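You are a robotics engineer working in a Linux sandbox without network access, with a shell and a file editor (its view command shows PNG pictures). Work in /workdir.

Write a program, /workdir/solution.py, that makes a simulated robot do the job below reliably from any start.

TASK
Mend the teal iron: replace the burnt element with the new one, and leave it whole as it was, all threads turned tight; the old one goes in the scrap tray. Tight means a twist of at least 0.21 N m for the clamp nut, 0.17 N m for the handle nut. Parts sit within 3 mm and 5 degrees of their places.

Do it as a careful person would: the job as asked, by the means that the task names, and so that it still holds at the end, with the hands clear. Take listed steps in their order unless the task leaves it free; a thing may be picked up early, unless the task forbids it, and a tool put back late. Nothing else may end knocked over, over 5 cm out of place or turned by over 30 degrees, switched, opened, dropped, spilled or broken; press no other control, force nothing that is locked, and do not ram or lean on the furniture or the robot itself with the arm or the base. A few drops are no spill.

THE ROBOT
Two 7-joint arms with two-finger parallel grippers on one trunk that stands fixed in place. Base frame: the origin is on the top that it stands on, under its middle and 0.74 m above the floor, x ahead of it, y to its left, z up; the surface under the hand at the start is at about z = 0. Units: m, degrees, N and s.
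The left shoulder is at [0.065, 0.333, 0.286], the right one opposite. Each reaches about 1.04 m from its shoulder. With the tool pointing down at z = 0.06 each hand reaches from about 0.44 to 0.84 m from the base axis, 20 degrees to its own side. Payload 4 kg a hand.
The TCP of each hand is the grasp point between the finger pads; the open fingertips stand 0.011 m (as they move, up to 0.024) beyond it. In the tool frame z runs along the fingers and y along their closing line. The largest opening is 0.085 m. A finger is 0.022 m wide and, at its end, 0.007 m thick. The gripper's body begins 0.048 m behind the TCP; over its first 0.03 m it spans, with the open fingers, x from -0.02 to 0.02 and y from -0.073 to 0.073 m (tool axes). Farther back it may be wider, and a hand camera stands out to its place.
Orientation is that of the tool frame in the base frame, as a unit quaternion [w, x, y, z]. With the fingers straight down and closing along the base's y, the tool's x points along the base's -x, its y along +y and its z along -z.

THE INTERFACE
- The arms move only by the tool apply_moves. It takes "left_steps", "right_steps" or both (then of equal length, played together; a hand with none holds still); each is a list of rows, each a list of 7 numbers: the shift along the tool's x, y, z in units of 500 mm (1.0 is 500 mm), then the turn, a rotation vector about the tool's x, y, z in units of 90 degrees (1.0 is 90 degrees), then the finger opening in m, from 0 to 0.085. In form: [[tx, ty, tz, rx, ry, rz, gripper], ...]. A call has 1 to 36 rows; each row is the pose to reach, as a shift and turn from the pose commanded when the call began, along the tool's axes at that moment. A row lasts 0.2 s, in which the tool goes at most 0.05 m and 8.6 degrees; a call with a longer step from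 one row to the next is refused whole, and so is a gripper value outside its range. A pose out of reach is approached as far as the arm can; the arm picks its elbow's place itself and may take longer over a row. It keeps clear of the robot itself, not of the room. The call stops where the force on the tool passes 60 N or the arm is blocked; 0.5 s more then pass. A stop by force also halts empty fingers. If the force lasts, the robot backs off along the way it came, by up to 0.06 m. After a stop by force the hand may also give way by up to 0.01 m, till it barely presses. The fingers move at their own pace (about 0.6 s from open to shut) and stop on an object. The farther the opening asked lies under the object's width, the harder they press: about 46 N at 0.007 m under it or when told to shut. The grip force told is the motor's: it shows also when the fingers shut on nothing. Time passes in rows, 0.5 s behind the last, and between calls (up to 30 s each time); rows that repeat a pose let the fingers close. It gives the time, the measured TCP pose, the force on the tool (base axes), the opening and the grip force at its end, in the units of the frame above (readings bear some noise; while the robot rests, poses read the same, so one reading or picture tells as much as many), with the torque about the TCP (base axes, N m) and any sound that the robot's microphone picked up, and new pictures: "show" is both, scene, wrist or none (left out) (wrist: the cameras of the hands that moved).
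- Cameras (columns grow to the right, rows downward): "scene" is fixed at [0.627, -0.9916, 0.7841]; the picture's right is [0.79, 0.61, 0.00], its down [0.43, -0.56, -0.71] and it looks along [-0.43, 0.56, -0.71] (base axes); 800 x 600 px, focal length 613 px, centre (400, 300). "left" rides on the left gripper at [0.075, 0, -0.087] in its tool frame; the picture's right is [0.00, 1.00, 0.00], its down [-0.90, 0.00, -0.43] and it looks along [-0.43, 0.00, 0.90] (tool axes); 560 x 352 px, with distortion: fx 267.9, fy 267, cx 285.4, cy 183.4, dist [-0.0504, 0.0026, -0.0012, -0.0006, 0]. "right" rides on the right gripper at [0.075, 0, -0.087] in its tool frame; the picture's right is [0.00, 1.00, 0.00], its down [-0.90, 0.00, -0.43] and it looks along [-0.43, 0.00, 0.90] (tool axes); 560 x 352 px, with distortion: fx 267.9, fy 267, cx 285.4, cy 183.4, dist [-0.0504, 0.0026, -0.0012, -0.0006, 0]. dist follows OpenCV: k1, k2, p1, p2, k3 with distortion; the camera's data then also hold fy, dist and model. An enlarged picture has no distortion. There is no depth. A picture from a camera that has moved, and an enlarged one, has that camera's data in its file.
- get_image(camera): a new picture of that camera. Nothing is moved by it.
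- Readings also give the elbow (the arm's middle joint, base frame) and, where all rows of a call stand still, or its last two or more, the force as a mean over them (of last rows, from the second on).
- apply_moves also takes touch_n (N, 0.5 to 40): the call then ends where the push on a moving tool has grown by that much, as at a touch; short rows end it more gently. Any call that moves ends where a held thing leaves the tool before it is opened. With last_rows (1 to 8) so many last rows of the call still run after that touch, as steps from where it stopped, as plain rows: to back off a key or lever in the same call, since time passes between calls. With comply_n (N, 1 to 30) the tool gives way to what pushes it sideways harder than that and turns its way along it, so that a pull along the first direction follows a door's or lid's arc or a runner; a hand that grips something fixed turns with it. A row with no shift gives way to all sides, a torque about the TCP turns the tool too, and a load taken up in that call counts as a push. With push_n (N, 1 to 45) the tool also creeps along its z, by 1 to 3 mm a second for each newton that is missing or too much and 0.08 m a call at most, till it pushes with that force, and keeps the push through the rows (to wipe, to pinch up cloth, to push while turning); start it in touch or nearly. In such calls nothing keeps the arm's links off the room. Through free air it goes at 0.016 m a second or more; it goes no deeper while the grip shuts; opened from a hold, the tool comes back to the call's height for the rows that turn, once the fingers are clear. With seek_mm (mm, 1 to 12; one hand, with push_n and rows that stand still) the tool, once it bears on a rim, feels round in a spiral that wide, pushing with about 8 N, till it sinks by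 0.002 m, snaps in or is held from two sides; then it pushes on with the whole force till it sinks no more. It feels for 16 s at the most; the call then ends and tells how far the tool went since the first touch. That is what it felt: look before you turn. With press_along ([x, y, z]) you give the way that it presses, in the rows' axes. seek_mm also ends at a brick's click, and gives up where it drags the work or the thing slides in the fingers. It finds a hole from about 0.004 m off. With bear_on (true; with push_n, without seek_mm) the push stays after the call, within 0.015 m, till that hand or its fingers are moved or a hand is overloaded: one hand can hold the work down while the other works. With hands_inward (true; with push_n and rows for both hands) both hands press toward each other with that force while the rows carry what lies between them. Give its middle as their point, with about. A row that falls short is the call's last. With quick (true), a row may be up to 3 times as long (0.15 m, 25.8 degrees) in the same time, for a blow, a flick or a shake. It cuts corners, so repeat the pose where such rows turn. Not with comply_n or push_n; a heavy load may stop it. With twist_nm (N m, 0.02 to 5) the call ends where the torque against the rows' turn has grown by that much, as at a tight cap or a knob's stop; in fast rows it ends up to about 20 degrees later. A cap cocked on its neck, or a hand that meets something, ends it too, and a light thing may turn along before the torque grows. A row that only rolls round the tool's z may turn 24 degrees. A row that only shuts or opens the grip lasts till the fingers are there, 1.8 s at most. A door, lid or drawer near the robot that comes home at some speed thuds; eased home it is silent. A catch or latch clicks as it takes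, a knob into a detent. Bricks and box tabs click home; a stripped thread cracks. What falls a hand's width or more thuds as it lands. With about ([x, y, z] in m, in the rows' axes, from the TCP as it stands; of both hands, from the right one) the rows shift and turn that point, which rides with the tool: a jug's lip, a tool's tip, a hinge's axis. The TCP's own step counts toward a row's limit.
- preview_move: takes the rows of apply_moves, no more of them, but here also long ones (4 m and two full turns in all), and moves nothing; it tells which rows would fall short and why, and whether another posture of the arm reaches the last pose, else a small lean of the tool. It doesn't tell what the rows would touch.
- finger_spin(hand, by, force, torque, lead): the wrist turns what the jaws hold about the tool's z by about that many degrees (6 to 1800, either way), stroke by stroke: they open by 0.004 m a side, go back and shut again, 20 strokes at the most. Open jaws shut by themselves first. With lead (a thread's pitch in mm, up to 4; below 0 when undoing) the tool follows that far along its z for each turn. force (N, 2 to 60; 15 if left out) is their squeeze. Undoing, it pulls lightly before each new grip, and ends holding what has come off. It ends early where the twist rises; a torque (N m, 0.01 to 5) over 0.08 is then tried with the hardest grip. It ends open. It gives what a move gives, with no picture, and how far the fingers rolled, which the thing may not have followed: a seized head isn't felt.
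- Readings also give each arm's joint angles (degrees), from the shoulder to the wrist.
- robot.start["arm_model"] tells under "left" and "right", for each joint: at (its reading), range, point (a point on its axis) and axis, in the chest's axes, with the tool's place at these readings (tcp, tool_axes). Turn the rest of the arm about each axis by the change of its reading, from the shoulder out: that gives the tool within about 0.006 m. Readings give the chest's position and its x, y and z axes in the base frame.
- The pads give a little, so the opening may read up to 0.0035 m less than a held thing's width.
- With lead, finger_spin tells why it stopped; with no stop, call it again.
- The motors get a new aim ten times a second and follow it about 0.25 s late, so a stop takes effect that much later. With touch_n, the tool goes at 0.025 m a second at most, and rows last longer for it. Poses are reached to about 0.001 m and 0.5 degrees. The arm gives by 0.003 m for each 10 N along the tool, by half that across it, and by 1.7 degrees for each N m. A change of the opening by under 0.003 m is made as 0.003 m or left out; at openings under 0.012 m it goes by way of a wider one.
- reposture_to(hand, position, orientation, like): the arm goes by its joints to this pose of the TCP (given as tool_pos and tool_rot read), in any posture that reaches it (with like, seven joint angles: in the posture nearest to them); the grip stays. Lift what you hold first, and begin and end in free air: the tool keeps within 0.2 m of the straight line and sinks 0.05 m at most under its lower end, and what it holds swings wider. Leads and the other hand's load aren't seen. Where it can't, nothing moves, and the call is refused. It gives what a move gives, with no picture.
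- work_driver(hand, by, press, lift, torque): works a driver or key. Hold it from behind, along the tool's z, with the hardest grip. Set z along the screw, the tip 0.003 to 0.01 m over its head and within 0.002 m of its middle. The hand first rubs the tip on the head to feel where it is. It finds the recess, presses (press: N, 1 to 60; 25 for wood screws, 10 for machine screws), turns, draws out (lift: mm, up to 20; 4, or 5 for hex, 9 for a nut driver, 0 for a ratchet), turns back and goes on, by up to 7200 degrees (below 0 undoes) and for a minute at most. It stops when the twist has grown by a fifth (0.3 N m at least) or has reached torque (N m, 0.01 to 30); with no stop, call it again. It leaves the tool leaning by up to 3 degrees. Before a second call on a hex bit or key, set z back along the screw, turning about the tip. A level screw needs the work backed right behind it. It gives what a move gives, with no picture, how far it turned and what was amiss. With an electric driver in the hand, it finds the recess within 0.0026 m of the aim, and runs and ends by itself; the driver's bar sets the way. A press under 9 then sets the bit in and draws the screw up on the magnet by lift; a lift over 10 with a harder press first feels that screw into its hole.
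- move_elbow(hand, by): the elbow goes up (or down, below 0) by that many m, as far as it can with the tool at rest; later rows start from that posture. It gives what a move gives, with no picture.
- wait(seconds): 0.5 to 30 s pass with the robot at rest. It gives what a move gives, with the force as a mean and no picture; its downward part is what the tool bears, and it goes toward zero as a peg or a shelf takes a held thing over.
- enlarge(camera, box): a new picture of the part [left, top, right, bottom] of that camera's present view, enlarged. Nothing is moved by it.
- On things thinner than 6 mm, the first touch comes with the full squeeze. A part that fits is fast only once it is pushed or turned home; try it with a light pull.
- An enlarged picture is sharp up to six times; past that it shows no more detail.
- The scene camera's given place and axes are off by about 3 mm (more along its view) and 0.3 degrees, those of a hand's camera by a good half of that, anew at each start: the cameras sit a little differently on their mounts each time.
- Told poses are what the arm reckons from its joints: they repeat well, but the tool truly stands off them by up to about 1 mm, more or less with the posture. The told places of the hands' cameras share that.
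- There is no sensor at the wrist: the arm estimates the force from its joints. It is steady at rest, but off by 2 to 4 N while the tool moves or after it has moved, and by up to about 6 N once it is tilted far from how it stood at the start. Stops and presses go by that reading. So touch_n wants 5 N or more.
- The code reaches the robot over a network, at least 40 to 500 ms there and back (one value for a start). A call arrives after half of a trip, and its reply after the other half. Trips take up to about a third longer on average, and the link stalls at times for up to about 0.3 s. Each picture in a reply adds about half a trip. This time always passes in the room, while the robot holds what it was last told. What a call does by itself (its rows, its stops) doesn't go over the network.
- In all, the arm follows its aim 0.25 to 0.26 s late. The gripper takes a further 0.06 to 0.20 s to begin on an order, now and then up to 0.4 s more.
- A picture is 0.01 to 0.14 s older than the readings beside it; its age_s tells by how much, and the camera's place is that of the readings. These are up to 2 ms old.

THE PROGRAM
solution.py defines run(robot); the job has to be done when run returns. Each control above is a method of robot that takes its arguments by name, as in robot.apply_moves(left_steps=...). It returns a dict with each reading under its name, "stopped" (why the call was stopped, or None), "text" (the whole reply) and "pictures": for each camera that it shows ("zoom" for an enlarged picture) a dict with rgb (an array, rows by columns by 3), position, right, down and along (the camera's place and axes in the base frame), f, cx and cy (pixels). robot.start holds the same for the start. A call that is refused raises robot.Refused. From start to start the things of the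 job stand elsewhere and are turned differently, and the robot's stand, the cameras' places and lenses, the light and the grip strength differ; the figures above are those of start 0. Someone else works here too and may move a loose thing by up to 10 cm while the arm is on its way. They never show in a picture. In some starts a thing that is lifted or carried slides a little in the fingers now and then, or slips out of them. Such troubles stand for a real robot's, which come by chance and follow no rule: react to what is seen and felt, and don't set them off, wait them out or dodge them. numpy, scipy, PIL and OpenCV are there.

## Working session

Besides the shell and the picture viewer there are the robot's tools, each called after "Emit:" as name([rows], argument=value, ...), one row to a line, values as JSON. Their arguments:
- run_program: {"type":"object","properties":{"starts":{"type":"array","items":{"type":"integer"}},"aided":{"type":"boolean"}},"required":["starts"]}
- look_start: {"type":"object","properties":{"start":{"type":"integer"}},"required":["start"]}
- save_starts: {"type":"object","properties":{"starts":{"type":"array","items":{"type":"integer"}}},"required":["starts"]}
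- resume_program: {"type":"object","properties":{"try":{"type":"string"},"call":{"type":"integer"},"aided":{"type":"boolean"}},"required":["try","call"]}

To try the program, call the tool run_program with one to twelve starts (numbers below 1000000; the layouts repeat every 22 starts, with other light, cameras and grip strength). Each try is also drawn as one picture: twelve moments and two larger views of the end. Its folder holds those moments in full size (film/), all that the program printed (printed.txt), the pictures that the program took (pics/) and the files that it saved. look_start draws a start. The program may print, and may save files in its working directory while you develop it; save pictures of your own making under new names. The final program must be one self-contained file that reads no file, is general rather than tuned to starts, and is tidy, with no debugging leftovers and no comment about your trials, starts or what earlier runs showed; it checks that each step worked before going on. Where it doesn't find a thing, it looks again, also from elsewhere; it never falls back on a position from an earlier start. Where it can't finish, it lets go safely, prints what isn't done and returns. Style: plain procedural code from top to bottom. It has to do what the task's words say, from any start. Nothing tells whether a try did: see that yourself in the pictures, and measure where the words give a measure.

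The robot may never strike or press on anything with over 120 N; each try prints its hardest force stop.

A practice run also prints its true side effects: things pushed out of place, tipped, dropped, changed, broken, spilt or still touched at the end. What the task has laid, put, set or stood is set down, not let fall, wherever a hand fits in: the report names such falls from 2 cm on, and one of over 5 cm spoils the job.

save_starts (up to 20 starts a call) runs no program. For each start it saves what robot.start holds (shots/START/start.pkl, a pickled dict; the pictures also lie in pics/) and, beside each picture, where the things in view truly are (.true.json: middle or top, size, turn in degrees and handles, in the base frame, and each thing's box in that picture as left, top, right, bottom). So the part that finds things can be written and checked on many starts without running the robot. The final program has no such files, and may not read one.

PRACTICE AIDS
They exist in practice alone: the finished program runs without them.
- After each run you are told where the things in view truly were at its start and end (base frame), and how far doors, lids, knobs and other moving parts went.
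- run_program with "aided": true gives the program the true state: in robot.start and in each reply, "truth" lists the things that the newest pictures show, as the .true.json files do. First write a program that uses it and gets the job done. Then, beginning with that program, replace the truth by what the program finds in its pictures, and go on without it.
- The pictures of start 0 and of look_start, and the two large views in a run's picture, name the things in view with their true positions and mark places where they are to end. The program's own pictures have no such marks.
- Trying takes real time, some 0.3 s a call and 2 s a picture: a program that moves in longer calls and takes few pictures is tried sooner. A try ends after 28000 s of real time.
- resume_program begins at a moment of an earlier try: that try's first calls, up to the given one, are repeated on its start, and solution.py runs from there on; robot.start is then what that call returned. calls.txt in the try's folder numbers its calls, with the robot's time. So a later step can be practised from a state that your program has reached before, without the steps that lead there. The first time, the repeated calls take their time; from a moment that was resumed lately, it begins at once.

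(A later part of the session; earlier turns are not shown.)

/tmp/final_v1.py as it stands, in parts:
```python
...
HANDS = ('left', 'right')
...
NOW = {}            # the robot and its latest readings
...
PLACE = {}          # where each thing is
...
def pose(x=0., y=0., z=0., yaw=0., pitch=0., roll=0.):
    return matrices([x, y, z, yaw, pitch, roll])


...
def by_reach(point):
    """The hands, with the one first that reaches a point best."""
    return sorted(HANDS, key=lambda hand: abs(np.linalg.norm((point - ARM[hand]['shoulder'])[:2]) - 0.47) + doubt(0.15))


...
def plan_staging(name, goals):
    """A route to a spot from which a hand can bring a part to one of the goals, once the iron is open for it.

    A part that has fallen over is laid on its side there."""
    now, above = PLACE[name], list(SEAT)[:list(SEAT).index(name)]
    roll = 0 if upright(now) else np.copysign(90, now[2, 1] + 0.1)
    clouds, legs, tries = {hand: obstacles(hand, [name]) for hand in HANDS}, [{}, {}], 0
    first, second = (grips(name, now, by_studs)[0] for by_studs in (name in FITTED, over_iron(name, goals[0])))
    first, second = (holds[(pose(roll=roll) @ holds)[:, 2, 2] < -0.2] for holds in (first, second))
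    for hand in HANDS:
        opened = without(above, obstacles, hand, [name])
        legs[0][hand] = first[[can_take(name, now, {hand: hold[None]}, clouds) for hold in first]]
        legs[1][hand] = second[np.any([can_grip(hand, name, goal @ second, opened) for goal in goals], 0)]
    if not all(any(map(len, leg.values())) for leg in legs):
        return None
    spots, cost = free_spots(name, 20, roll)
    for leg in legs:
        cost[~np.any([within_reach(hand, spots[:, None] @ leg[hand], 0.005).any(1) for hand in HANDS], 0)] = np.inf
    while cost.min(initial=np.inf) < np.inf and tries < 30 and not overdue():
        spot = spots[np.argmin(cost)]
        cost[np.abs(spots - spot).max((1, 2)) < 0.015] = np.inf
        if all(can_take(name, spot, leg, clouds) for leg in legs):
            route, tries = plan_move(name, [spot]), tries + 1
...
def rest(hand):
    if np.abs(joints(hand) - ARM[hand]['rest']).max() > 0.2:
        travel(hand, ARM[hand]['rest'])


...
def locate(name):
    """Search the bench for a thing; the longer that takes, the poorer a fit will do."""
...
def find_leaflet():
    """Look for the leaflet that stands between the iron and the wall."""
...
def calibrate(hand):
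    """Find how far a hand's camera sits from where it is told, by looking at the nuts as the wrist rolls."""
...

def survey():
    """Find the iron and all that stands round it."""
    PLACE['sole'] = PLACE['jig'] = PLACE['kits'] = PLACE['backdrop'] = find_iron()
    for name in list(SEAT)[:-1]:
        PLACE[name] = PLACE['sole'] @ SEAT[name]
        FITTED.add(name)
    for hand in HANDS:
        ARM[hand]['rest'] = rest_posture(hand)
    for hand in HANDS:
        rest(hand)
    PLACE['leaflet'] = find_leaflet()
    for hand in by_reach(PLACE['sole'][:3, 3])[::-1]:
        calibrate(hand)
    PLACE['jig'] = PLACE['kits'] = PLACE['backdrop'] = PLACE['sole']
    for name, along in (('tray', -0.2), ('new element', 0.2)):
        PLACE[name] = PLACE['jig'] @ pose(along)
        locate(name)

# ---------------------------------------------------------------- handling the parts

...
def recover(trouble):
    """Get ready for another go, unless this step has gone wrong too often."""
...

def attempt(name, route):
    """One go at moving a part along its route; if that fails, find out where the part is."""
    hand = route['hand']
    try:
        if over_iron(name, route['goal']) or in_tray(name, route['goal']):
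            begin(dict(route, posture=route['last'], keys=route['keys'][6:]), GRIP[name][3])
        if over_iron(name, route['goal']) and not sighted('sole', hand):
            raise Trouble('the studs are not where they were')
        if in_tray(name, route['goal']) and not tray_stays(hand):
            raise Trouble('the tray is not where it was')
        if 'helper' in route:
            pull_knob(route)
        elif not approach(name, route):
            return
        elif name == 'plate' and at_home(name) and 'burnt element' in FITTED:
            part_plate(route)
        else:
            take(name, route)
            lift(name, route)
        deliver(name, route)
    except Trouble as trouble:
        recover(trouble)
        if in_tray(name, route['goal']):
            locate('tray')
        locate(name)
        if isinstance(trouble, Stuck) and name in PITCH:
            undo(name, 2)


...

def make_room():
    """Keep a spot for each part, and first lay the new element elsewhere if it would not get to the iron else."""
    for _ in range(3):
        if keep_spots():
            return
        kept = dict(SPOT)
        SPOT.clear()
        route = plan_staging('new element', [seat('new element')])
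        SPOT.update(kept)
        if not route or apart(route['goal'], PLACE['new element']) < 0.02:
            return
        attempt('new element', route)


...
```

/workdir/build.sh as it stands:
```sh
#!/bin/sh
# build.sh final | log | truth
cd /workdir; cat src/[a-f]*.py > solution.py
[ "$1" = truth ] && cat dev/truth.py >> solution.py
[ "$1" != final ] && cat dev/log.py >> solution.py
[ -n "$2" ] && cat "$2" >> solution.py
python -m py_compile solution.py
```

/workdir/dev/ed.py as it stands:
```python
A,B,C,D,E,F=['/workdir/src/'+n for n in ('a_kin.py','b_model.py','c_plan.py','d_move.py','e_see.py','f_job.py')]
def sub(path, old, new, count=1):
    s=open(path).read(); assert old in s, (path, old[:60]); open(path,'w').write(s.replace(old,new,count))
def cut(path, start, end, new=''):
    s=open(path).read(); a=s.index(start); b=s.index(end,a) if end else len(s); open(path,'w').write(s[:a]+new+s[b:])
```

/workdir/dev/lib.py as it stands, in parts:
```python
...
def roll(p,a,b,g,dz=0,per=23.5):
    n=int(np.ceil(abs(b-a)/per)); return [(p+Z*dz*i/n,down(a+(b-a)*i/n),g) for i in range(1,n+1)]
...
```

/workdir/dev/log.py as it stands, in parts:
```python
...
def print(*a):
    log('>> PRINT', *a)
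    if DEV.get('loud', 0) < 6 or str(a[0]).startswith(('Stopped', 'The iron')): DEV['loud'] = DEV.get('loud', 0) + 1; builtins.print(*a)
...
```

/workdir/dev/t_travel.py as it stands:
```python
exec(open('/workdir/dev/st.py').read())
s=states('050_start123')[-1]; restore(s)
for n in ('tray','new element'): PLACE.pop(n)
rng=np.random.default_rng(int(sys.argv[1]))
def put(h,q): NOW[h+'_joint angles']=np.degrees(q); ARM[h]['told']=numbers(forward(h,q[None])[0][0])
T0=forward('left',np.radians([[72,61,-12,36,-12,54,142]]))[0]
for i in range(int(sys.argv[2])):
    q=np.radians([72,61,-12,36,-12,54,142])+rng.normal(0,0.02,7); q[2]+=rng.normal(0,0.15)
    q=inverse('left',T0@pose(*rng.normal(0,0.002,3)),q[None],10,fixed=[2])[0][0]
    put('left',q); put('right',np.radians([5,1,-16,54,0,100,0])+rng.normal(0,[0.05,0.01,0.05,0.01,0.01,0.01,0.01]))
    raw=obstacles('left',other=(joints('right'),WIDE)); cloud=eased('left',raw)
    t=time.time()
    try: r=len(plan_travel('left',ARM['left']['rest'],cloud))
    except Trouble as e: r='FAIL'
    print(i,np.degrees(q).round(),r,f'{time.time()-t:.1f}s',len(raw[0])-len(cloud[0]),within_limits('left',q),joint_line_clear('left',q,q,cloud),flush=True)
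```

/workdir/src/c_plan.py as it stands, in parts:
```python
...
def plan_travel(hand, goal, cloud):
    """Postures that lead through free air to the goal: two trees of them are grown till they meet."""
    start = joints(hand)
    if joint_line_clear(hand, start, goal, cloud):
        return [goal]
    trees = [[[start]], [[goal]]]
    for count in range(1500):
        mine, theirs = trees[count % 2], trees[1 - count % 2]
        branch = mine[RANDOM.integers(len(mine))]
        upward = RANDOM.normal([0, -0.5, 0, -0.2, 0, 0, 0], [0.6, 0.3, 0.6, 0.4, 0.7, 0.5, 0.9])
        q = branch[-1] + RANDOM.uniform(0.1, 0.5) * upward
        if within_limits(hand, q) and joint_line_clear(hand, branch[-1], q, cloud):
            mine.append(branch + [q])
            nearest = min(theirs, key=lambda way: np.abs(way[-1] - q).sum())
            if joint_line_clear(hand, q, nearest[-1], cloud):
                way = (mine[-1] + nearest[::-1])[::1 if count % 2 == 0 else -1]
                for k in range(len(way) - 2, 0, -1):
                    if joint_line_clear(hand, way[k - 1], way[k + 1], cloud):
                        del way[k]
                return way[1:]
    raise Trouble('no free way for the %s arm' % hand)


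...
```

```bash
cd /workdir && python - <<'EOF'
exec(open('dev/ed.py').read())
sub(C,'''    """Postures that lead through free air to the goal: two trees of them are grown till they meet."""
''','''    """Postures that lead through free air to the goal: two trees of them are grown, anew if need be, till they meet."""
''')
sub(C,"""    trees = [[[start]], [[goal]]]
    for count in range(1500):
""","""    for count in range(15000):
        if count % 500 == 0:
            trees = [[[start]], [[goal]]]
""")
EOF
cat dev/x_twist.py; cat dev/mkresume.py; tail -75 runs/049_start97/calls.txt | tr '\n' ';'; cat runs/049_start97/printed.txt; ls runs/049_start97/pics | tail -5
```

```text
def experiment():
    name = [n for n in PITCH if n in FITTED and PLACE[n][2, 3] > SEAT[n][2, 3] + 0.003][0]
    def yaw():
        r = command('get_image', camera=hand); c = [t for t in r.get('truth') or [] if t['name'] == TN[name][0]]
        t = min(c, key=lambda t: np.linalg.norm(t.get('centre', t.get('top')) - PLACE[name][:3, 3])) if c else {}
        return t.get('yaw')
    def torque():
        v = [command('wait', seconds=0.5)[hand + '_ft_torque'][2] for _ in range(8)]
        return round(float(np.mean(v)), 2), round(float(np.std(v)), 2)
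    ok = tighten(name)
    strokes = come_to_nut(name, -1); hand = strokes['hand']; first = strokes['spins'][0]
    builtins.print(name, ok, hand, 'yaw after the usual', yaw(), torque())
    def go(a): glide(hand, [round_nut(name, np.array([first + a]), strokes['lean'])[0]], turn=3)
    set_fingers(hand, GRIP[name][3]); go(-70); set_fingers(hand, 0); go(-35); go(0)
    for a in list(range(-10, -50, -10)) + list(range(-46, -110, -5)):
        go(a); builtins.print(a, yaw(), torque(), NOW[hand + '_gripper_width'], [l for l in NOW['text'].split('\n') if 'sound' in l or 'crack' in l])
    leave_nut(name, hand)
# mkresume.py run name arg [index] script : build a solution that restores a logged state and runs script's experiment()
import sys,pickle,base64,zlib,os
exec(open('/workdir/dev/st.py').read())
run,name,arg,index,script=sys.argv[1:6]
S=[s for s in states(run) if s['name']==name and (arg=='-' or arg in s['args'])]
print([s['n'] for s in S]); s=S[int(index)]
import glob; start=pickle.load(open(sorted(glob.glob(f'/workdir/runs/*_{run.split("_")[1]}/start.pkl'))[-1],'rb'))
pics={c:dict({k:v for k,v in p.items() if k!='rgb'},shape=p['rgb'].shape) for c,p in start['pictures'].items()}
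blob=base64.b64encode(zlib.compress(pickle.dumps((s,pics)))).decode()
open('/tmp/res.py','w').write(f'''
import base64, zlib
def run(robot):
    s, pics = pickle.loads(zlib.decompress(base64.b64decode("{blob}")))
    for k in ('PLACE','FITTED','SPOT','ARM','NOW'): globals()[k].update(s[k])
    WANTED[:] = s['WANTED']; NOW.update(robot.start, robot=robot); DEV['n'] = s['n']
    robot.start['pictures'] = {{c: dict(p, rgb=np.zeros(p['shape'], np.uint8)) for c, p in pics.items()}}
    try: experiment()
    except Exception: log(traceback.format_exc()); builtins.print(traceback.format_exc()[-900:])
'''+open(script).read())
os.system('/workdir/build.sh log /tmp/res.py'); print('resume at call',s['n'])
672 2112.3 s reposture_to;673 2113.2 s apply_moves;674 2113.5 s enlarge;675 2114.8 s apply_moves;676 2117.9 s apply_moves;677 2119.3 s apply_moves;678 2123.6 s apply_moves;679 2129.8 s apply_moves;680 2134.1 s apply_moves;681 2140.1 s apply_moves;682 2144.5 s apply_moves;683 2150.6 s apply_moves;684 2155.0 s apply_moves;685 2161.0 s apply_moves;686 2167.0 s apply_moves;687 2173.2 s apply_moves;688 2174.3 s apply_moves;689 2175.9 s apply_moves;690 2178.8 s reposture_to;691 2179.7 s apply_moves;692 2180.0 s enlarge;693 2181.3 s apply_moves;694 2184.5 s apply_moves;695 2185.8 s apply_moves;696 2191.0 s apply_moves;697 2197.0 s apply_moves;698 2201.5 s apply_moves;699 2207.4 s apply_moves;700 2212.7 s apply_moves;701 2218.4 s apply_moves;702 2222.9 s apply_moves;703 2228.7 s apply_moves;704 2230.2 s apply_moves;705 2231.7 s apply_moves;706 2234.0 s reposture_to;707 2235.0 s apply_moves;708 2235.2 s enlarge;709 2236.4 s apply_moves;710 2239.6 s apply_moves;711 2240.7 s apply_moves;712 2245.2 s apply_moves;713 2251.1 s apply_moves;714 2255.5 s apply_moves;715 2261.7 s apply_moves;716 2266.4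 s apply_moves;717 2272.2 s apply_moves;718 2273.6 s apply_moves;719 2275.1 s apply_moves;720 2277.4 s reposture_to;721 2278.4 s apply_moves;722 2278.6 s enlarge;723 2280.0 s apply_moves;724 2283.2 s apply_moves;725 2284.4 s apply_moves;726 2288.8 s apply_moves;727 2294.5 s apply_moves;728 2298.9 s apply_moves;729 2304.8 s apply_moves;730 2308.5 s apply_moves;731 2313.1 s apply_moves;732 2314.4 s apply_moves;733 2316.0 s apply_moves;734 2318.3 s reposture_to;735 2319.3 s apply_moves;736 2319.6 s enlarge;737 2320.8 s apply_moves;738 2324.0 s apply_moves;739 2325.3 s apply_moves;740 2326.4 s apply_moves;741 2329.0 s apply_moves;742 2330.1 s apply_moves;743 2332.3 s apply_moves;744 2333.7 s apply_moves;745 2335.4 s apply_moves;746 2339.9 s reposture_to;The iron is mended.
770_zoom.png
784_zoom.json
784_zoom.png
798_zoom.json
798_zoom.png
```

```bash
cd /workdir && cat > solution.py <<'EOF'
import numpy as np
from scipy.spatial.transform import Rotation as R
def run(robot):
    s = robot.start
    hand = min(('left', 'right'), key=lambda h: s[h + '_tool_pos'][2])
    print(hand, s[hand + '_tool_pos'], s[hand + '_tool_rot'], s[hand + '_gripper_width'], s[hand + '_ft_torque'])
    axis = R.from_quat(np.roll(s[hand + '_tool_rot'], -1)).inv().apply([0, 0, 1])
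    def nuts():
        out = []
        for c in (hand,):
            r = robot.get_image(camera=c)
            out += [(np.round(t.get('centre', t.get('top')), 4).tolist(), t.get('yaw'), t.get('tilt')) for t in r.get('truth') or [] if t['name'] == 'handle nut']
        return out
    def torque():
        v = [robot.wait(seconds=0.5)[hand + '_ft_torque'][2] for _ in range(6)]
        return round(float(np.mean(v)), 2)
    print(nuts(), torque())
    total = 0
    for by in [-2] * 8 + [2] * 30:
        r = robot.apply_moves(**{hand + '_steps': [[0, 0, 0, *(axis * by / 90), 0]]})
        total += by
        print(total, nuts()[:2], torque(), [l for l in r['text'].split('\n') if 'sound' in l or 'crack' in l])
EOF
```

```text
(no output)
```

Emit:
resume_program(try="049_start97", call=743, aided=true)

```text
start 97: the program ran to its end; ended at 2687 s after 311 calls; force stops 0; side effects: di nut0 is still touched; picture: runs/051_start97/film.png
truly, at the start (base frame, m): new element middle [0.311, -0.116, 0.012], turned 81.0 degrees; iron hood middle [0.2, -0.338, 0.039], turned 90.0 degrees; iron handle middle [0.2, -0.342, 0.091], turned 90.0 degrees; heat knob middle [0.2, -0.342, 0.069], turned 90.0 degrees; handle nut middle [0.2, -0.399, 0.127], turned 90.0 degrees; handle nut middle [0.2, -0.285, 0.127], turned 90.0 degrees; scrap tray top [0.215, -0.552, 0.004], turned 85.0 degrees; blue reel middle [0.3, 0.08, 0.021], turned -90.0 degrees; scrap tray middle [0.215, -0.552, 0.011], turned 85.0 degrees; red reel middle [0.3, 0.155, 0.021], turned -90.0 degrees; hinge pin middle [0.291, -0.82, 0.012], turned 90.0 degrees; reel pin middle [0.155, 0.015, 0.044], turned -90.0 degrees; reel pin middle [0.155, 0.065, 0.044], turned -90.0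 degrees
truly, at the end (base frame, m): new element middle [0.202, -0.339, 0.029], turned 90.0 degrees; iron hood middle [0.201, -0.338, 0.04], turned 91.0 degrees; iron handle middle [0.203, -0.342, 0.092], turned 91.0 degrees; heat knob middle [0.202, -0.343, 0.071], turned 90.0 degrees; handle nut middle [0.204, -0.399, 0.129], turned 6.0 degrees; handle nut middle [0.203, -0.285, 0.128], turned 86.0 degrees; burnt element middle [0.215, -0.554, 0.016], turned 176.0 degrees; scrap tray top [0.215, -0.552, 0.004], turned 85.0 degrees; soleplate middle [0.202, -0.331, 0.071], turned 90.0 degrees; scrap tray middle [0.215, -0.552, 0.011], turned 85.0 degrees; leaflet middle [-0.136, -0.322, 0.133], turned 82.0 degrees; brass nut middle [0.19, -0.73, 0.007], turned -90.0 degrees; grip pillar middle [0.12, -0.73, 0.023], turned -90.0 degrees; cockerel latch middle [0.29, -0.74, 0.037], turned 90.0 degrees; brass nut middle [0.19, -0.8, 0.007], turned -90.0 degrees; wooden grip middle [0.035, -0.765, 0.012], turned 90.0 degrees
34.0, 0), ([0.202, -0.286, 0.127], 84.0, 0)] 0.17 []
-16 [([0.2, -0.4, 0.127], -35.0, 0), ([0.202, -0.286, 0.127], 84.0, 0)] 0.06 []
-14 [([0.2, -0.4, 0.127], -34.0, 0), ([0.202, -0.286, 0.127], 84.0, 0)] 0.11 []
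-12 [([0.2, -0.4, 0.127], -34.0, 0), ([0.202, -0.286, 0.127], 84.0, 0)] 0.23 []
-10 [([0.2, -0.4, 0.127], -34.0, 0), ([0.202, -0.286, 0.127], 84.0, 0)] 0.36 []
-8 [([0.2, -0.4, 0.127], -34.0, 0), ([0.202, -0.286, 0.127], 84.0, 0)] 0.28 []
-6 [([0.2, -0.4, 0.127], -34.0, 0), ([0.202, -0.286, 0.127], 84.0, 0)] 0.29 []
-4 [([0.2, -0.4, 0.127], -35.0, 0), ([0.202, -0.286, 0.127], 84.0, 0)] 0.07 []
-2 [([0.2, -0.4, 0.127], -34.0, 0), ([0.202, -0.286, 0.127], 84.0, 0)] -0.04 []
0 [([0.2, -0.4, 0.127], -34.0, 0), ([0.202, -0.286, 0.127], 84.0, 0)] -0.03 []
2 [([0.2, -0.4, 0.127], -33.0, 0), ([0.2, -0.286, 0.127], 85.0, 0)] -0.0 []
4 [([0.2, -0.4, 0.127], -32.0, 0), ([0.2, -0.286, 0.127], 85.0, 0)] 0.07 []
6 [([0.2, -0.4, 0.127], -31.0, 0), ([0.2, -0.286, 0.127], 85.0, 0)] 0.05 []
8 [([0.2, -0.4, 0.127], -29.0, 0), ([0.2, -0.286, 0.127], 85.0, 0)] 0.05 []
10 [([0.201, -0.4, 0.127], -27.0, 0), ([0.2, -0.286, 0.127], 85.0, 0)] 0.23 []
12 [([0.201, -0.4, 0.127], -24.0, 0), ([0.2, -0.286, 0.127], 85.0, 0)] 0.13 []
14 [([0.201, -0.4, 0.127], -22.0, 0), ([0.2, -0.286, 0.127], 85.0, 0)] 0.18 []
16 [([0.201, -0.4, 0.127], -20.0, 0), ([0.2, -0.286, 0.127], 85.0, 0)] 0.02 []
18 [([0.201, -0.4, 0.127], -18.0, 0), ([0.2, -0.286, 0.127], 85.0, 0)] 0.15 []
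20 [([0.201, -0.4, 0.127], -16.0, 0), ([0.2, -0.286, 0.127], 85.0, 0)] 0.09 []
22 [([0.201, -0.4, 0.127], -14.0, 0), ([0.2, -0.286, 0.127], 85.0, 0)] 0.11 []
24 [([0.201, -0.4, 0.127], -11.0, 0), ([0.2, -0.286, 0.127], 86.0, 0)] 0.21 []
26 [([0.201, -0.4, 0.127], -9.0, 0), ([0.2, -0.286, 0.127], 86.0, 0)] 0.25 []
28 [([0.201, -0.4, 0.127], -7.0, 0), ([0.2, -0.286, 0.127], 86.0, 0)] 0.25 []
30 [([0.201, -0.4, 0.127], -7.0, 0), ([0.2, -0.286, 0.127], 86.0, 0)] 0.25 []
32 [([0.202, -0.4, 0.127], -5.0, 0), ([0.2, -0.286, 0.127], 86.0, 0)] 0.21 []
34 [([0.202, -0.4, 0.127], -2.0, 0), ([0.201, -0.286, 0.127], 86.0, 0)] 0.26 []
36 [([0.203, -0.399, 0.128], 0.0, 1), ([0.202, -0.285, 0.128], 86.0, 1)] 0.19 []
38 [([0.203, -0.399, 0.128], 0.0, 1), ([0.202, -0.285, 0.128], 86.0, 1)] 0.21 []
40 [([0.203, -0.399, 0.128], 2.0, 1), ([0.202, -0.285, 0.128], 86.0, 1)] 0.2 []
42 [([0.204, -0.399, 0.128], 4.0, 1), ([0.203, -0.285, 0.128], 86.0, 1)] 0.25 []
44 [([0.204, -0.399, 0.129], 6.0, 1), ([0.203, -0.285, 0.128], 86.0, 1)] 0.3 []
```

```bash
cd /workdir && cat runs/051_start97/printed.txt | head -20; ls runs/051_start97 runs/051_start97/film
```

```text
right [0.2019, -0.3982, 0.1482] [0.026, 0.927, 0.368, -0.076] 0.024 [-0.48, 0.24, -0.03]
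[([0.2, -0.4, 0.127], -31.0, 0), ([0.202, -0.286, 0.127], 84.0, 0)] 0.06
-2 [([0.201, -0.4, 0.127], -31.0, 0), ([0.202, -0.286, 0.127], 84.0, 0)] 0.13 []
-4 [([0.201, -0.4, 0.127], -31.0, 0), ([0.202, -0.286, 0.127], 84.0, 0)] 0.28 []
-6 [([0.2, -0.4, 0.127], -32.0, 0), ([0.202, -0.286, 0.127], 84.0, 0)] 0.39 []
-8 [([0.2, -0.4, 0.127], -33.0, 0), ([0.202, -0.286, 0.127], 84.0, 0)] 0.26 []
-10 [([0.2, -0.4, 0.127], -34.0, 0), ([0.202, -0.286, 0.127], 84.0, 0)] 0.17 []
-12 [([0.2, -0.4, 0.127], -34.0, 0), ([0.202, -0.286, 0.127], 84.0, 0)] 0.13 []
-14 [([0.2, -0.4, 0.127], -34.0, 0), ([0.202, -0.286, 0.127], 84.0, 0)] 0.17 []
-16 [([0.2, -0.4, 0.127], -35.0, 0), ([0.202, -0.286, 0.127], 84.0, 0)] 0.06 []
-14 [([0.2, -0.4, 0.127], -34.0, 0), ([0.202, -0.286, 0.127], 84.0, 0)] 0.11 []
-12 [([0.2, -0.4, 0.127], -34.0, 0), ([0.202, -0.286, 0.127], 84.0, 0)] 0.23 []
-10 [([0.2, -0.4, 0.127], -34.0, 0), ([0.202, -0.286, 0.127], 84.0, 0)] 0.36 []
-8 [([0.2, -0.4, 0.127], -34.0, 0), ([0.202, -0.286, 0.127], 84.0, 0)] 0.28 []
-6 [([0.2, -0.4, 0.127], -34.0, 0), ([0.202, -0.286, 0.127], 84.0, 0)] 0.29 []
-4 [([0.2, -0.4, 0.127], -35.0, 0), ([0.202, -0.286, 0.127], 84.0, 0)] 0.07 []
-2 [([0.2, -0.4, 0.127], -34.0, 0), ([0.202, -0.286, 0.127], 84.0, 0)] -0.04 []
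0 [([0.2, -0.4, 0.127], -34.0, 0), ([0.202, -0.286, 0.127], 84.0, 0)] -0.03 []
2 [([0.2, -0.4, 0.127], -33.0, 0), ([0.2, -0.286, 0.127], 85.0, 0)] -0.0 []
4 [([0.2, -0.4, 0.127], -32.0, 0), ([0.2, -0.286, 0.127], 85.0, 0)] 0.07 []
runs/051_start97:
calls.txt
film
film.png
pics
printed.txt
solution.py

runs/051_start97/film:
00_0s.png
01_76s.png
02_119s.png
03_260s.png
04_415s.png
05_650s.png
06_902s.png
07_1242s.png
08_1542s.png
09_1896s.png
10_2219s.png
11_2687s.png
```

View /workdir/runs/051_start97/film.png

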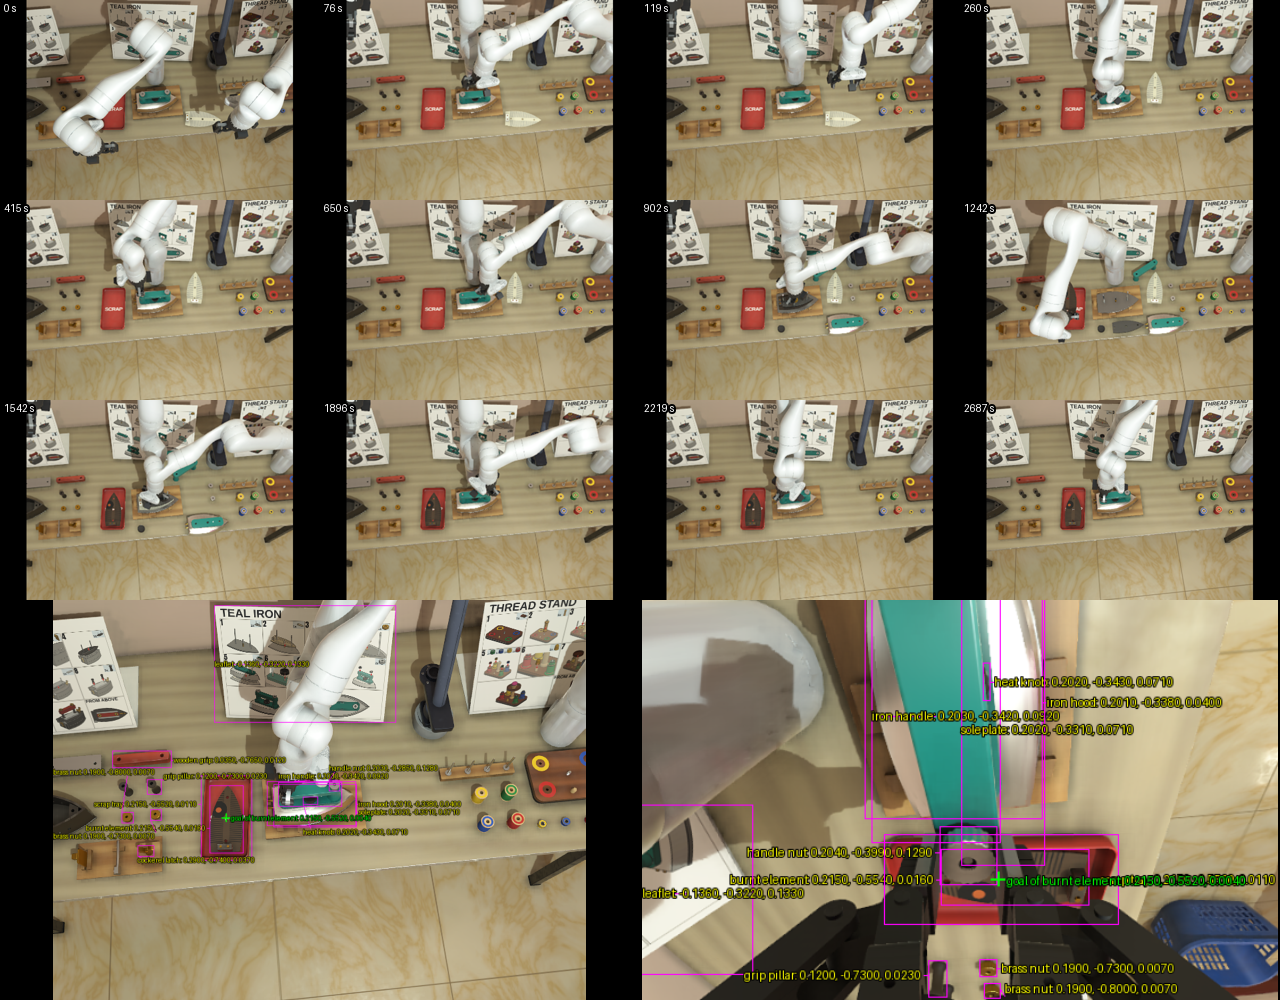

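```bash
cd /workdir && cat > solution.py <<'EOF'
import numpy as np
from scipy.spatial.transform import Rotation as R
def run(robot):
    s = robot.start
    hand = min(('left', 'right'), key=lambda h: s[h + '_tool_pos'][2])
    rot = R.from_quat(np.roll(s[hand + '_tool_rot'], -1))
    axis = rot.inv().apply([0, 0, 1])
    about = rot.inv().apply(np.array([0.2005, -0.3995, 0.13]) - s[hand + '_tool_pos']).tolist()
    def nuts():
        r = robot.get_image(camera=hand)
        c = [(np.round(t.get('centre', t.get('top')), 4).tolist(), t.get('yaw')) for t in r.get('truth') or [] if t['name'] == 'handle nut']
        return sorted(c, key=lambda t: t[0][1])
    def turn(by, opening):
        n = int(abs(by) / 6) + 1
        return robot.apply_moves(**{hand + '_steps': [[0, 0, 0, *(axis * by * (k + 1) / n / 90), opening] for k in range(n)]}, about=about)
    def fingers(w): robot.apply_moves(**{hand + '_steps': [[0, 0, 0, 0, 0, 0, w]]})
    print(nuts())
    for stroke in range(9):
        fingers(0.038); turn(-60, 0.038); fingers(0)
        for _ in range(3):
            r = turn(20, 0); print(nuts(), r[hand + '_ft_torque'][2])
EOF
```

```text
(no output)
```

Emit:
resume_program(try="049_start97", call=743, aided=true)

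```text
start 97: the program ran to its end; ended at 2442 s after 82 calls; force stops 0; side effects: di nut0 is still touched; picture: runs/052_start97/film.png
truly, at the start (base frame, m): new element middle [0.311, -0.116, 0.012], turned 81.0 degrees; iron hood middle [0.2, -0.338, 0.039], turned 90.0 degrees; iron handle middle [0.2, -0.342, 0.091], turned 90.0 degrees; heat knob middle [0.2, -0.342, 0.069], turned 90.0 degrees; handle nut middle [0.2, -0.399, 0.127], turned 90.0 degrees; handle nut middle [0.2, -0.285, 0.127], turned 90.0 degrees; scrap tray top [0.215, -0.552, 0.004], turned 85.0 degrees; blue reel middle [0.3, 0.08, 0.021], turned -90.0 degrees; scrap tray middle [0.215, -0.552, 0.011], turned 85.0 degrees; red reel middle [0.3, 0.155, 0.021], turned -90.0 degrees; hinge pin middle [0.291, -0.82, 0.012], turned 90.0 degrees; reel pin middle [0.155, 0.015, 0.044], turned -90.0 degrees; reel pin middle [0.155, 0.065, 0.044], turned -90.0 degrees
truly, at the end (base frame, m): iron hood middle [0.199, -0.338, 0.039], turned 92.0 degrees; iron handle middle [0.2, -0.342, 0.091], turned 92.0 degrees; heat knob middle [0.2, -0.342, 0.069], turned 91.0 degrees; handle nut middle [0.201, -0.399, 0.128], turned 148.0 degrees; handle nut middle [0.199, -0.285, 0.127], turned 86.0 degrees; burnt element middle [0.215, -0.554, 0.016], turned 176.0 degrees; scrap tray top [0.215, -0.552, 0.004], turned 85.0 degrees; soleplate middle [0.2, -0.331, 0.07], turned 91.0 degrees; scrap tray middle [0.215, -0.552, 0.011], turned 85.0 degrees; leaflet middle [-0.136, -0.322, 0.133], turned 82.0 degrees; brass nut middle [0.19, -0.73, 0.007], turned -90.0 degrees; grip pillar middle [0.12, -0.73, 0.023], turned -90.0 degrees; cockerel latch middle [0.29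, -0.74, 0.037], turned 90.0 degrees; brass nut middle [0.19, -0.8, 0.007], turned -90.0 degrees; wooden grip middle [0.035, -0.765, 0.012], turned 90.0 degrees; grip pillar middle [0.12, -0.8, 0.023], turned -90.0 degrees
[([0.2, -0.4, 0.127], -31.0), ([0.202, -0.286, 0.127], 84.0)]
[([0.201, -0.399, 0.127], -15.0), ([0.198, -0.285, 0.127], 86.0)] 0.13
[([0.201, -0.399, 0.127], 5.0), ([0.198, -0.285, 0.127], 86.0)] 0.18
[([0.201, -0.399, 0.127], 25.0), ([0.198, -0.285, 0.127], 86.0)] 0.13
[([0.201, -0.399, 0.127], 45.0), ([0.198, -0.285, 0.127], 86.0)] 0.12
[([0.201, -0.399, 0.127], 66.0), ([0.198, -0.285, 0.127], 86.0)] 0.01
[([0.201, -0.399, 0.127], 86.0), ([0.198, -0.285, 0.127], 86.0)] 0.12
[([0.201, -0.399, 0.127], 106.0), ([0.198, -0.285, 0.127], 86.0)] 0.27
[([0.201, -0.399, 0.127], 126.0), ([0.198, -0.285, 0.127], 86.0)] 0.16
[([0.201, -0.399, 0.127], 146.0), ([0.198, -0.285, 0.127], 86.0)] 0.03
[([0.201, -0.399, 0.127], 166.0), ([0.198, -0.285, 0.127], 86.0)] 0.1
[([0.201, -0.399, 0.127], -174.0), ([0.198, -0.285, 0.127], 86.0)] 0.24
[([0.201, -0.399, 0.128], -153.0), ([0.198, -0.285, 0.127], 86.0)] -0.03
[([0.201, -0.399, 0.128], -133.0), ([0.198, -0.285, 0.127], 86.0)] 0.16
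[([0.201, -0.399, 0.128], -113.0), ([0.198, -0.285, 0.127], 86.0)] 0.08
[([0.201, -0.399, 0.128], -93.0), ([0.198, -0.285, 0.127], 86.0)] 0.02
[([0.201, -0.399, 0.128], -73.0), ([0.198, -0.285, 0.127], 86.0)] 0.04
[([0.201, -0.399, 0.128], -53.0), ([0.198, -0.285, 0.127], 86.0)] 0.12
[([0.201, -0.399, 0.128], -32.0), ([0.198, -0.285, 0.127], 86.0)] 0.02
[([0.201, -0.399, 0.128], -13.0), ([0.198, -0.285, 0.127], 86.0)] 0.07
[([0.201, -0.399, 0.128], 8.0), ([0.198, -0.285, 0.127], 86.0)] -0.06
[([0.201, -0.399, 0.128], 27.0), ([0.198, -0.285, 0.127], 86.0)] 0.13
[([0.201, -0.399, 0.128], 47.0), ([0.199, -0.285, 0.127], 86.0)] 0.21
[([0.201, -0.399, 0.128], 68.0), ([0.199, -0.285, 0.127], 86.0)] -0.05
[([0.201, -0.399, 0.128], 87.0), ([0.199, -0.285, 0.127], 86.0)] 0.09
[([0.201, -0.399, 0.128], 108.0), ([0.199, -0.285, 0.127], 86.0)] 0.19
[([0.201, -0.399, 0.128], 128.0), ([0.199, -0.285, 0.127], 86.0)] 0.01
[([0.201, -0.399, 0.128], 148.0), ([0.199, -0.285, 0.127], 86.0)] 0.09
```

```bash
cd /workdir && python - <<'EOF'
exec(open('dev/ed.py').read())
sub(E,"""    for hand in HANDS:
        rest(hand)
    PLACE['leaflet'] = find_leaflet()
    for hand in by_reach(PLACE['sole'][:3, 3])[::-1]:
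        calibrate(hand)
""","""    for hand in HANDS:
        insist(rest, hand)
    PLACE['leaflet'] = insist(find_leaflet)
    for hand in by_reach(PLACE['sole'][:3, 3])[::-1]:
        insist(calibrate, hand)
""")
sub(E,"""        PLACE[name] = PLACE['jig'] @ pose(along)
        locate(name)
""","""        PLACE[name] = PLACE['jig'] @ pose(along)
        insist(locate, name)
    NOW['troubles'] = 0
""")
sub(F,'''def attempt(name, route):
''','''def insist(step, *args):
    """Do a step, and do it anew whenever it goes wrong."""
    while True:
        try:
            return step(*args)
        except Trouble as trouble:
            recover(trouble)


def attempt(name, route):
''')
sub(F,"""            locate('tray')
        locate(name)
        if isinstance""","""            insist(locate, 'tray')
        insist(locate, name)
        if isinstance""")
sub(F,"""        for hand in HANDS:
            rest(hand)
        print('The iron""","""        for hand in HANDS:
            insist(rest, hand)
        print('The iron""")
EOF
./build.sh final; diff /tmp/final_v1.py solution.py; awk 'length>120' solution.py; timeout 400 python dev/t_travel.py 1 60 | awk '{print $(NF-4), $(NF-3)}' | sort | uniq -c | sort -k3 | tail -8;  timeout 100 python dev/t_travel.py 2 40 | grep -c FAIL
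```

```text
12a13
> from scipy.spatial.distance import cdist
379,381c380,383
<     high = points[:, 2] + radii > (middles[..., 2] - sizes).min()
<     gaps = np.linalg.norm(middles[:, :, None].astype(np.float32) - points[high], axis=-1) - radii[high]
<     return (gaps > sizes[:, None]).all() and (middles[..., 2] > sizes).all()
---
>     low, high = (middles - sizes[:, None]).min((0, 1)), (middles + sizes[:, None]).max((0, 1))
>     near = ((points + radii[:, None] > low) & (points - radii[:, None] < high)).all(1)
>     gaps = (cdist(middles.reshape(-1, 3), points[near]) - radii[near]).min(1, initial=np.inf)
>     return low[2] > 0 and (gaps.reshape(-1, len(sizes)) > sizes).all()
447c449
<     """Postures that lead through free air to the goal: two trees of them are grown till they meet."""
---
>     """Postures that lead through free air to the goal: two trees of them are grown, anew if need be, till they meet."""
451,452c453,455
<     trees = [[[start]], [[goal]]]
<     for count in range(1500):
---
>     for count in range(15000):
>         if count % 500 == 0:
>             trees = [[[start]], [[goal]]]
1578,1579c1581,1582
<         rest(hand)
<     PLACE['leaflet'] = find_leaflet()
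---
>         insist(rest, hand)
>     PLACE['leaflet'] = insist(find_leaflet)
1581c1584
<         calibrate(hand)
---
>         insist(calibrate, hand)
1585c1588,1589
<         locate(name)
---
>         insist(locate, name)
>     NOW['troubles'] = 0
1785a1790,1798
> def insist(step, *args):
>     """Do a step, and do it anew whenever it goes wrong."""
>     while True:
>         try:
>             return step(*args)
>         except Trouble as trouble:
>             recover(trouble)
> 
> 
1809,1810c1822,1823
<             locate('tray')
<         locate(name)
---
>             insist(locate, 'tray')
>         insist(locate, name)
2027c2040
<             rest(hand)
---
>             insist(rest, hand)
      4 2 1.0s
      1 2 1.3s
      2 3 1.6s
      1 2 1.7s
      1 3 1.8s
      1 3 2.1s
      1 4 2.5s
      1 3 2.7s
0
```

```bash
cd /workdir && python - <<'EOF'
exec(open('dev/ed.py').read())
cut(F,'def insist(','def attempt(','''def insist(step, *args):
    """Do a step, with two more goes if it goes wrong."""
    for _ in range(2):
        try:
            return step(*args)
        except Trouble as trouble:
            recover(trouble)
    return step(*args)


''')
s=open(E).read(); a=s.index('def survey():'); sv=s[a:]; open(E,'w').write(s[:a].rstrip('\n')+'\n\n')
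sub(F,'def make_room():',sv.rstrip('\n')+'\n\n\ndef make_room():')
EOF
./build.sh final; cp solution.py /tmp/final_v2.py; diff /tmp/final_v1.py solution.py | tail -70; grep -n -B4 -A3 'handling the parts' solution.py; ./build.sh log
```

```text
---
>     """Postures that lead through free air to the goal: two trees of them are grown, anew if need be, till they meet."""
451,452c453,455
<     trees = [[[start]], [[goal]]]
<     for count in range(1500):
---
>     for count in range(15000):
>         if count % 500 == 0:
>             trees = [[[start]], [[goal]]]
1569,1586d1571
< def survey():
<     """Find the iron and all that stands round it."""
<     PLACE['sole'] = PLACE['jig'] = PLACE['kits'] = PLACE['backdrop'] = find_iron()
<     for name in list(SEAT)[:-1]:
<         PLACE[name] = PLACE['sole'] @ SEAT[name]
<         FITTED.add(name)
<     for hand in HANDS:
<         ARM[hand]['rest'] = rest_posture(hand)
<     for hand in HANDS:
<         rest(hand)
<     PLACE['leaflet'] = find_leaflet()
<     for hand in by_reach(PLACE['sole'][:3, 3])[::-1]:
<         calibrate(hand)
<     PLACE['jig'] = PLACE['kits'] = PLACE['backdrop'] = PLACE['sole']
<     for name, along in (('tray', -0.2), ('new element', 0.2)):
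<         PLACE[name] = PLACE['jig'] @ pose(along)
<         locate(name)
< 
1785a1771,1780
> def insist(step, *args):
>     """Do a step, with two more goes if it goes wrong."""
>     for _ in range(2):
>         try:
>             return step(*args)
>         except Trouble as trouble:
>             recover(trouble)
>     return step(*args)
> 
> 
1809,1810c1804,1805
<             locate('tray')
<         locate(name)
---
>             insist(locate, 'tray')
>         insist(locate, name)
1985a1981,2000
> def survey():
>     """Find the iron and all that stands round it."""
>     PLACE['sole'] = PLACE['jig'] = PLACE['kits'] = PLACE['backdrop'] = find_iron()
>     for name in list(SEAT)[:-1]:
>         PLACE[name] = PLACE['sole'] @ SEAT[name]
>         FITTED.add(name)
>     for hand in HANDS:
>         ARM[hand]['rest'] = rest_posture(hand)
>     for hand in HANDS:
>         insist(rest, hand)
>     PLACE['leaflet'] = insist(find_leaflet)
>     for hand in by_reach(PLACE['sole'][:3, 3])[::-1]:
>         insist(calibrate, hand)
>     PLACE['jig'] = PLACE['kits'] = PLACE['backdrop'] = PLACE['sole']
>     for name, along in (('tray', -0.2), ('new element', 0.2)):
>         PLACE[name] = PLACE['jig'] @ pose(along)
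>         insist(locate, name)
>     NOW['troubles'] = 0
> 
> 
2027c2042
<             rest(hand)
---
>             insist(rest, hand)
1568-                return
1569-    raise Trouble('the %s camera gets no clear sight of the nuts' % hand)
1570-
1571-
1572:# ---------------------------------------------------------------- handling the parts
1573-
1574-def come_clear(hand):
1575-    """Take the empty hand straight up; one that leans far is drawn back first."""
```

Emit:
run_program(starts=[145,134,136,152,142,146], aided=true)

```text
start 145: the program ran to its end; ended at 2493 s after 835 calls; force stops 0; side effects: none; picture: runs/053_start145/film.png
truly, at the start (base frame, m): new element middle [0.226, -0.286, 0.012], turned 46.0 degrees; iron hood middle [0.15, -0.538, 0.039], turned 90.0 degrees; iron handle middle [0.15, -0.542, 0.091], turned 90.0 degrees; heat knob middle [0.15, -0.542, 0.069], turned 90.0 degrees; handle nut middle [0.15, -0.599, 0.127], turned 90.0 degrees; handle nut middle [0.15, -0.485, 0.127], turned 90.0 degrees; scrap tray top [0.118, -0.762, 0.004], turned 68.0 degrees; scrap tray middle [0.118, -0.762, 0.011], turned 68.0 degrees; soleplate middle [0.15, -0.53, 0.07], turned 90.0 degrees; leaflet middle [-0.156, -0.515, 0.133], turned 99.0 degrees; grip pillar middle [0.07, -0.93, 0.023], turned -90.0 degrees; red reel middle [0.25, -0.045, 0.021], turned -90.0 degrees; blue reel middle [0.25, -0.12, 0.021], turned -90.0 degrees; brass nut middle [0.14, -0.93, 0.007], turned -90.0 degrees; cockerel latch middle [0.24, -0.94, 0.037], turned 90.0 degrees; yellow bobbin middle [0.26, 0.025, 0.006], turned -90.0 degrees
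truly, at the end (base frame, m): new element middle [0.149, -0.539, 0.027], turned 89.0 degrees; iron hood middle [0.15, -0.537, 0.039], turned 89.0 degrees; iron handle middle [0.148, -0.542, 0.091], turned 89.0 degrees; heat knob middle [0.15, -0.542, 0.069], turned 88.0 degrees; handle nut middle [0.149, -0.599, 0.127], turned 66.0 degrees; handle nut middle [0.151, -0.485, 0.127], turned 63.0 degrees; burnt element middle [0.116, -0.762, 0.016], turned 158.0 degrees; scrap tray top [0.118, -0.762, 0.004], turned 68.0 degrees
Trying again, as the fingers did not close on the rear nut.
The iron is mended.

start 134: the program ran to its end; ended at 2439 s after 826 calls; force stops 0; side effects: none; picture: runs/053_start134/film.png
truly, at the start (base frame, m): new element middle [0.178, -0.091, 0.012], turned 160.0 degrees; iron hood middle [0.2, -0.338, 0.039], turned 90.0 degrees; iron handle middle [0.2, -0.342, 0.091], turned 90.0 degrees; heat knob middle [0.2, -0.342, 0.069], turned 90.0 degrees; handle nut middle [0.2, -0.399, 0.127], turned 90.0 degrees; handle nut middle [0.2, -0.285, 0.127], turned 90.0 degrees; scrap tray top [0.223, -0.569, 0.004], turned 119.0 degrees; blue reel middle [0.3, 0.08, 0.021], turned -90.0 degrees; red reel middle [0.3, 0.155, 0.021], turned -90.0 degrees; scrap tray middle [0.223, -0.569, 0.011], turned 119.0 degrees; yellow reel middle [0.225, 0.08, 0.021], turned -90.0 degrees; soleplate middle [0.2, -0.33, 0.07], turned 90.0 degrees
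truly, at the end (base frame, m): iron hood middle [0.2, -0.337, 0.039], turned 89.0 degrees; iron handle middle [0.2, -0.34, 0.091], turned 90.0 degrees; heat knob middle [0.199, -0.34, 0.069], turned 89.0 degrees; handle nut middle [0.199, -0.397, 0.127], turned 74.0 degrees; handle nut middle [0.2, -0.283, 0.127], turned 63.0 degrees; burnt element middle [0.221, -0.571, 0.016], turned 29.0 degrees; scrap tray top [0.223, -0.569, 0.004], turned 119.0 degrees
Trying again, as the burnt element clings to the plate.
The iron is mended.

start 136: the program ran to its end; ended at 2241 s after 693 calls; force stops 0; side effects: none; picture: runs/053_start136/film.png
truly, at the start (base frame, m): new element middle [0.348, -0.031, 0.012], turned -67.0 degrees; iron hood middle [0.486, -0.275, 0.039], turned 135.0 degrees; iron handle middle [0.489, -0.278, 0.091], turned 135.0 degrees; heat knob middle [0.489, -0.278, 0.069], turned 135.0 degrees; handle nut middle [0.529, -0.318, 0.127], turned 135.0 degrees; handle nut middle [0.449, -0.238, 0.127], turned 135.0 degrees; scrap tray top [0.703, -0.429, 0.004], turned 126.0 degrees; leaflet middle [0.277, -0.542, 0.133], turned 147.0 degrees; soleplate middle [0.481, -0.27, 0.07], turned 135.0 degrees; reel pin middle [0.205, -0.057, 0.044], turned -45.0 degrees; blue reel middle [0.261, 0.091, 0.021], turned -45.0 degrees; scrap tray middle [0.703, -0.429, 0.011], turned 126.0 degrees
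truly, at the end (base frame, m): new element middle [0.488, -0.277, 0.028], turned 135.0 degrees; iron hood middle [0.486, -0.276, 0.039], turned 134.0 degrees; iron handle middle [0.489, -0.281, 0.091], turned 135.0 degrees; heat knob middle [0.489, -0.279, 0.069], turned 123.0 degrees; handle nut middle [0.529, -0.32, 0.127], turned 106.0 degrees; handle nut middle [0.449, -0.238, 0.127], turned 108.0 degrees; burnt element middle [0.705, -0.431, 0.016], turned 36.0 degrees; scrap tray top [0.703, -0.429, 0.004], turned 126.0 degrees
Trying again, as the new element has slipped out of the fingers.
Trying again, as the fingers did not close on the plate.
Trying again, as the rear nut has slipped out of the fingers.
The iron is mended.

start 152: the program ran to its end; ended at 2113 s after 670 calls; force stops 0; side effects: none; picture: runs/053_start152/film.png
truly, at the start (base frame, m): new element middle [0.205, -0.082, 0.012], turned 166.0 degrees; iron hood middle [0.2, -0.288, 0.039], turned 90.0 degrees; iron handle middle [0.2, -0.292, 0.091], turned 90.0 degrees; heat knob middle [0.2, -0.292, 0.069], turned 90.0 degrees; handle nut middle [0.2, -0.349, 0.127], turned 90.0 degrees; handle nut middle [0.2, -0.235, 0.127], turned 90.0 degrees; scrap tray top [0.221, -0.511, 0.004], turned 106.0 degrees; cockerel latch middle [0.29, -0.69, 0.037], turned 90.0 degrees; scrap tray middle [0.221, -0.511, 0.011], turned 106.0 degrees; hinge pin middle [0.29, -0.77, 0.012], turned 90.0 degrees; brass nut middle [0.19, -0.68, 0.007], turned -90.0 degrees; soleplate middle [0.2, -0.281, 0.07], turned 90.0 degrees; grip pillar middle [0.12, -0.68, 0.023], turned -90.0 degrees; brass nut middle [0.19, -0.75, 0.007], turned -90.0 degrees
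truly, at the end (base frame, m): iron hood middle [0.2, -0.286, 0.039], turned 90.0 degrees; iron handle middle [0.2, -0.289, 0.091], turned 90.0 degrees; heat knob middle [0.2, -0.29, 0.069], turned 81.0 degrees; handle nut middle [0.2, -0.347, 0.127], turned 41.0 degrees; handle nut middle [0.2, -0.233, 0.127], turned 73.0 degrees; burnt element middle [0.22, -0.511, 0.016], turned 17.0 degrees; scrap tray top [0.221, -0.511, 0.004], turned 106.0 degrees
The iron is mended.

start 142: the program ran to its end; ended at 2357 s after 846 calls; force stops 0; side effects: none; picture: runs/053_start142/film.png
truly, at the start (base frame, m): new element middle [0.198, -0.267, 0.012], turned 83.0 degrees; iron hood middle [0.15, -0.538, 0.039], turned 90.0 degrees; iron handle middle [0.15, -0.542, 0.091], turned 90.0 degrees; heat knob middle [0.15, -0.542, 0.069], turned 90.0 degrees; handle nut middle [0.15, -0.599, 0.127], turned 90.0 degrees; handle nut middle [0.15, -0.485, 0.127], turned 90.0 degrees; scrap tray top [0.142, -0.782, 0.004], turned 82.0 degrees; scrap tray middle [0.142, -0.782, 0.011], turned 82.0 degrees; soleplate middle [0.15, -0.53, 0.07], turned 90.0 degrees; grip pillar middle [0.07, -0.93, 0.023], turned -90.0 degrees; leaflet middle [-0.168, -0.426, 0.133], turned 78.0 degrees; brass nut middle [0.14, -0.93, 0.007], turned -90.0 degrees; red reel middle [0.25, -0.045, 0.021], turned -90.0 degrees; cockerel latch middle [0.24, -0.94, 0.037], turned 90.0 degrees; wooden grip middle [-0.015, -0.965, 0.012], turned 90.0 degrees; blue reel middle [0.25, -0.12, 0.021], turned -90.0 degrees
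truly, at the end (base frame, m): iron hood middle [0.152, -0.536, 0.039], turned 91.0 degrees; iron handle middle [0.152, -0.539, 0.091], turned 91.0 degrees; heat knob middle [0.151, -0.54, 0.069], turned 90.0 degrees; handle nut middle [0.151, -0.597, 0.127], turned 98.0 degrees; handle nut middle [0.15, -0.483, 0.127], turned 67.0 degrees; burnt element middle [0.144, -0.781, 0.016], turned 172.0 degrees; scrap tray top [0.142, -0.782, 0.004], turned 82.0 degrees
Trying again, as the rear nut has slipped out of the fingers.
The iron is mended.

start 146: the program ran to its end; ended at 2136 s after 677 calls; force stops 0; side effects: none; picture: runs/053_start146/film.png
truly, at the start (base frame, m): new element middle [0.344, -0.024, 0.012], turned -153.0 degrees; iron hood middle [0.486, -0.275, 0.039], turned 135.0 degrees; iron handle middle [0.489, -0.278, 0.091], turned 135.0 degrees; heat knob middle [0.489, -0.278, 0.069], turned 135.0 degrees; handle nut middle [0.529, -0.318, 0.127], turned 135.0 degrees; handle nut middle [0.449, -0.238, 0.127], turned 135.0 degrees; scrap tray top [0.629, -0.431, 0.004], turned 126.0 degrees; leaflet middle [0.353, -0.568, 0.133], turned 146.0 degrees; reel pin middle [0.205, -0.057, 0.044], turned -45.0 degrees; reel pin middle [0.169, -0.022, 0.044], turned -45.0 degrees; blue reel middle [0.261, 0.091, 0.021], turned -45.0 degrees; yellow reel middle [0.208, 0.038, 0.021], turned -45.0 degrees; reel pin middle [0.134, 0.014, 0.044], turned -45.0 degrees
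truly, at the end (base frame, m): new element middle [0.486, -0.275, 0.028], turned 135.0 degrees; iron hood middle [0.486, -0.272, 0.039], turned 135.0 degrees; iron handle middle [0.49, -0.276, 0.091], turned 135.0 degrees; heat knob middle [0.489, -0.277, 0.069], turned 134.0 degrees; handle nut middle [0.529, -0.317, 0.127], turned 105.0 degrees; handle nut middle [0.449, -0.236, 0.127], turned 118.0 degrees; burnt element middle [0.628, -0.432, 0.016], turned 36.0 degrees; scrap tray top [0.629, -0.431, 0.004], turned 126.0 degrees
Trying again, as the fingers did not close on the knob.
The iron is mended.
```

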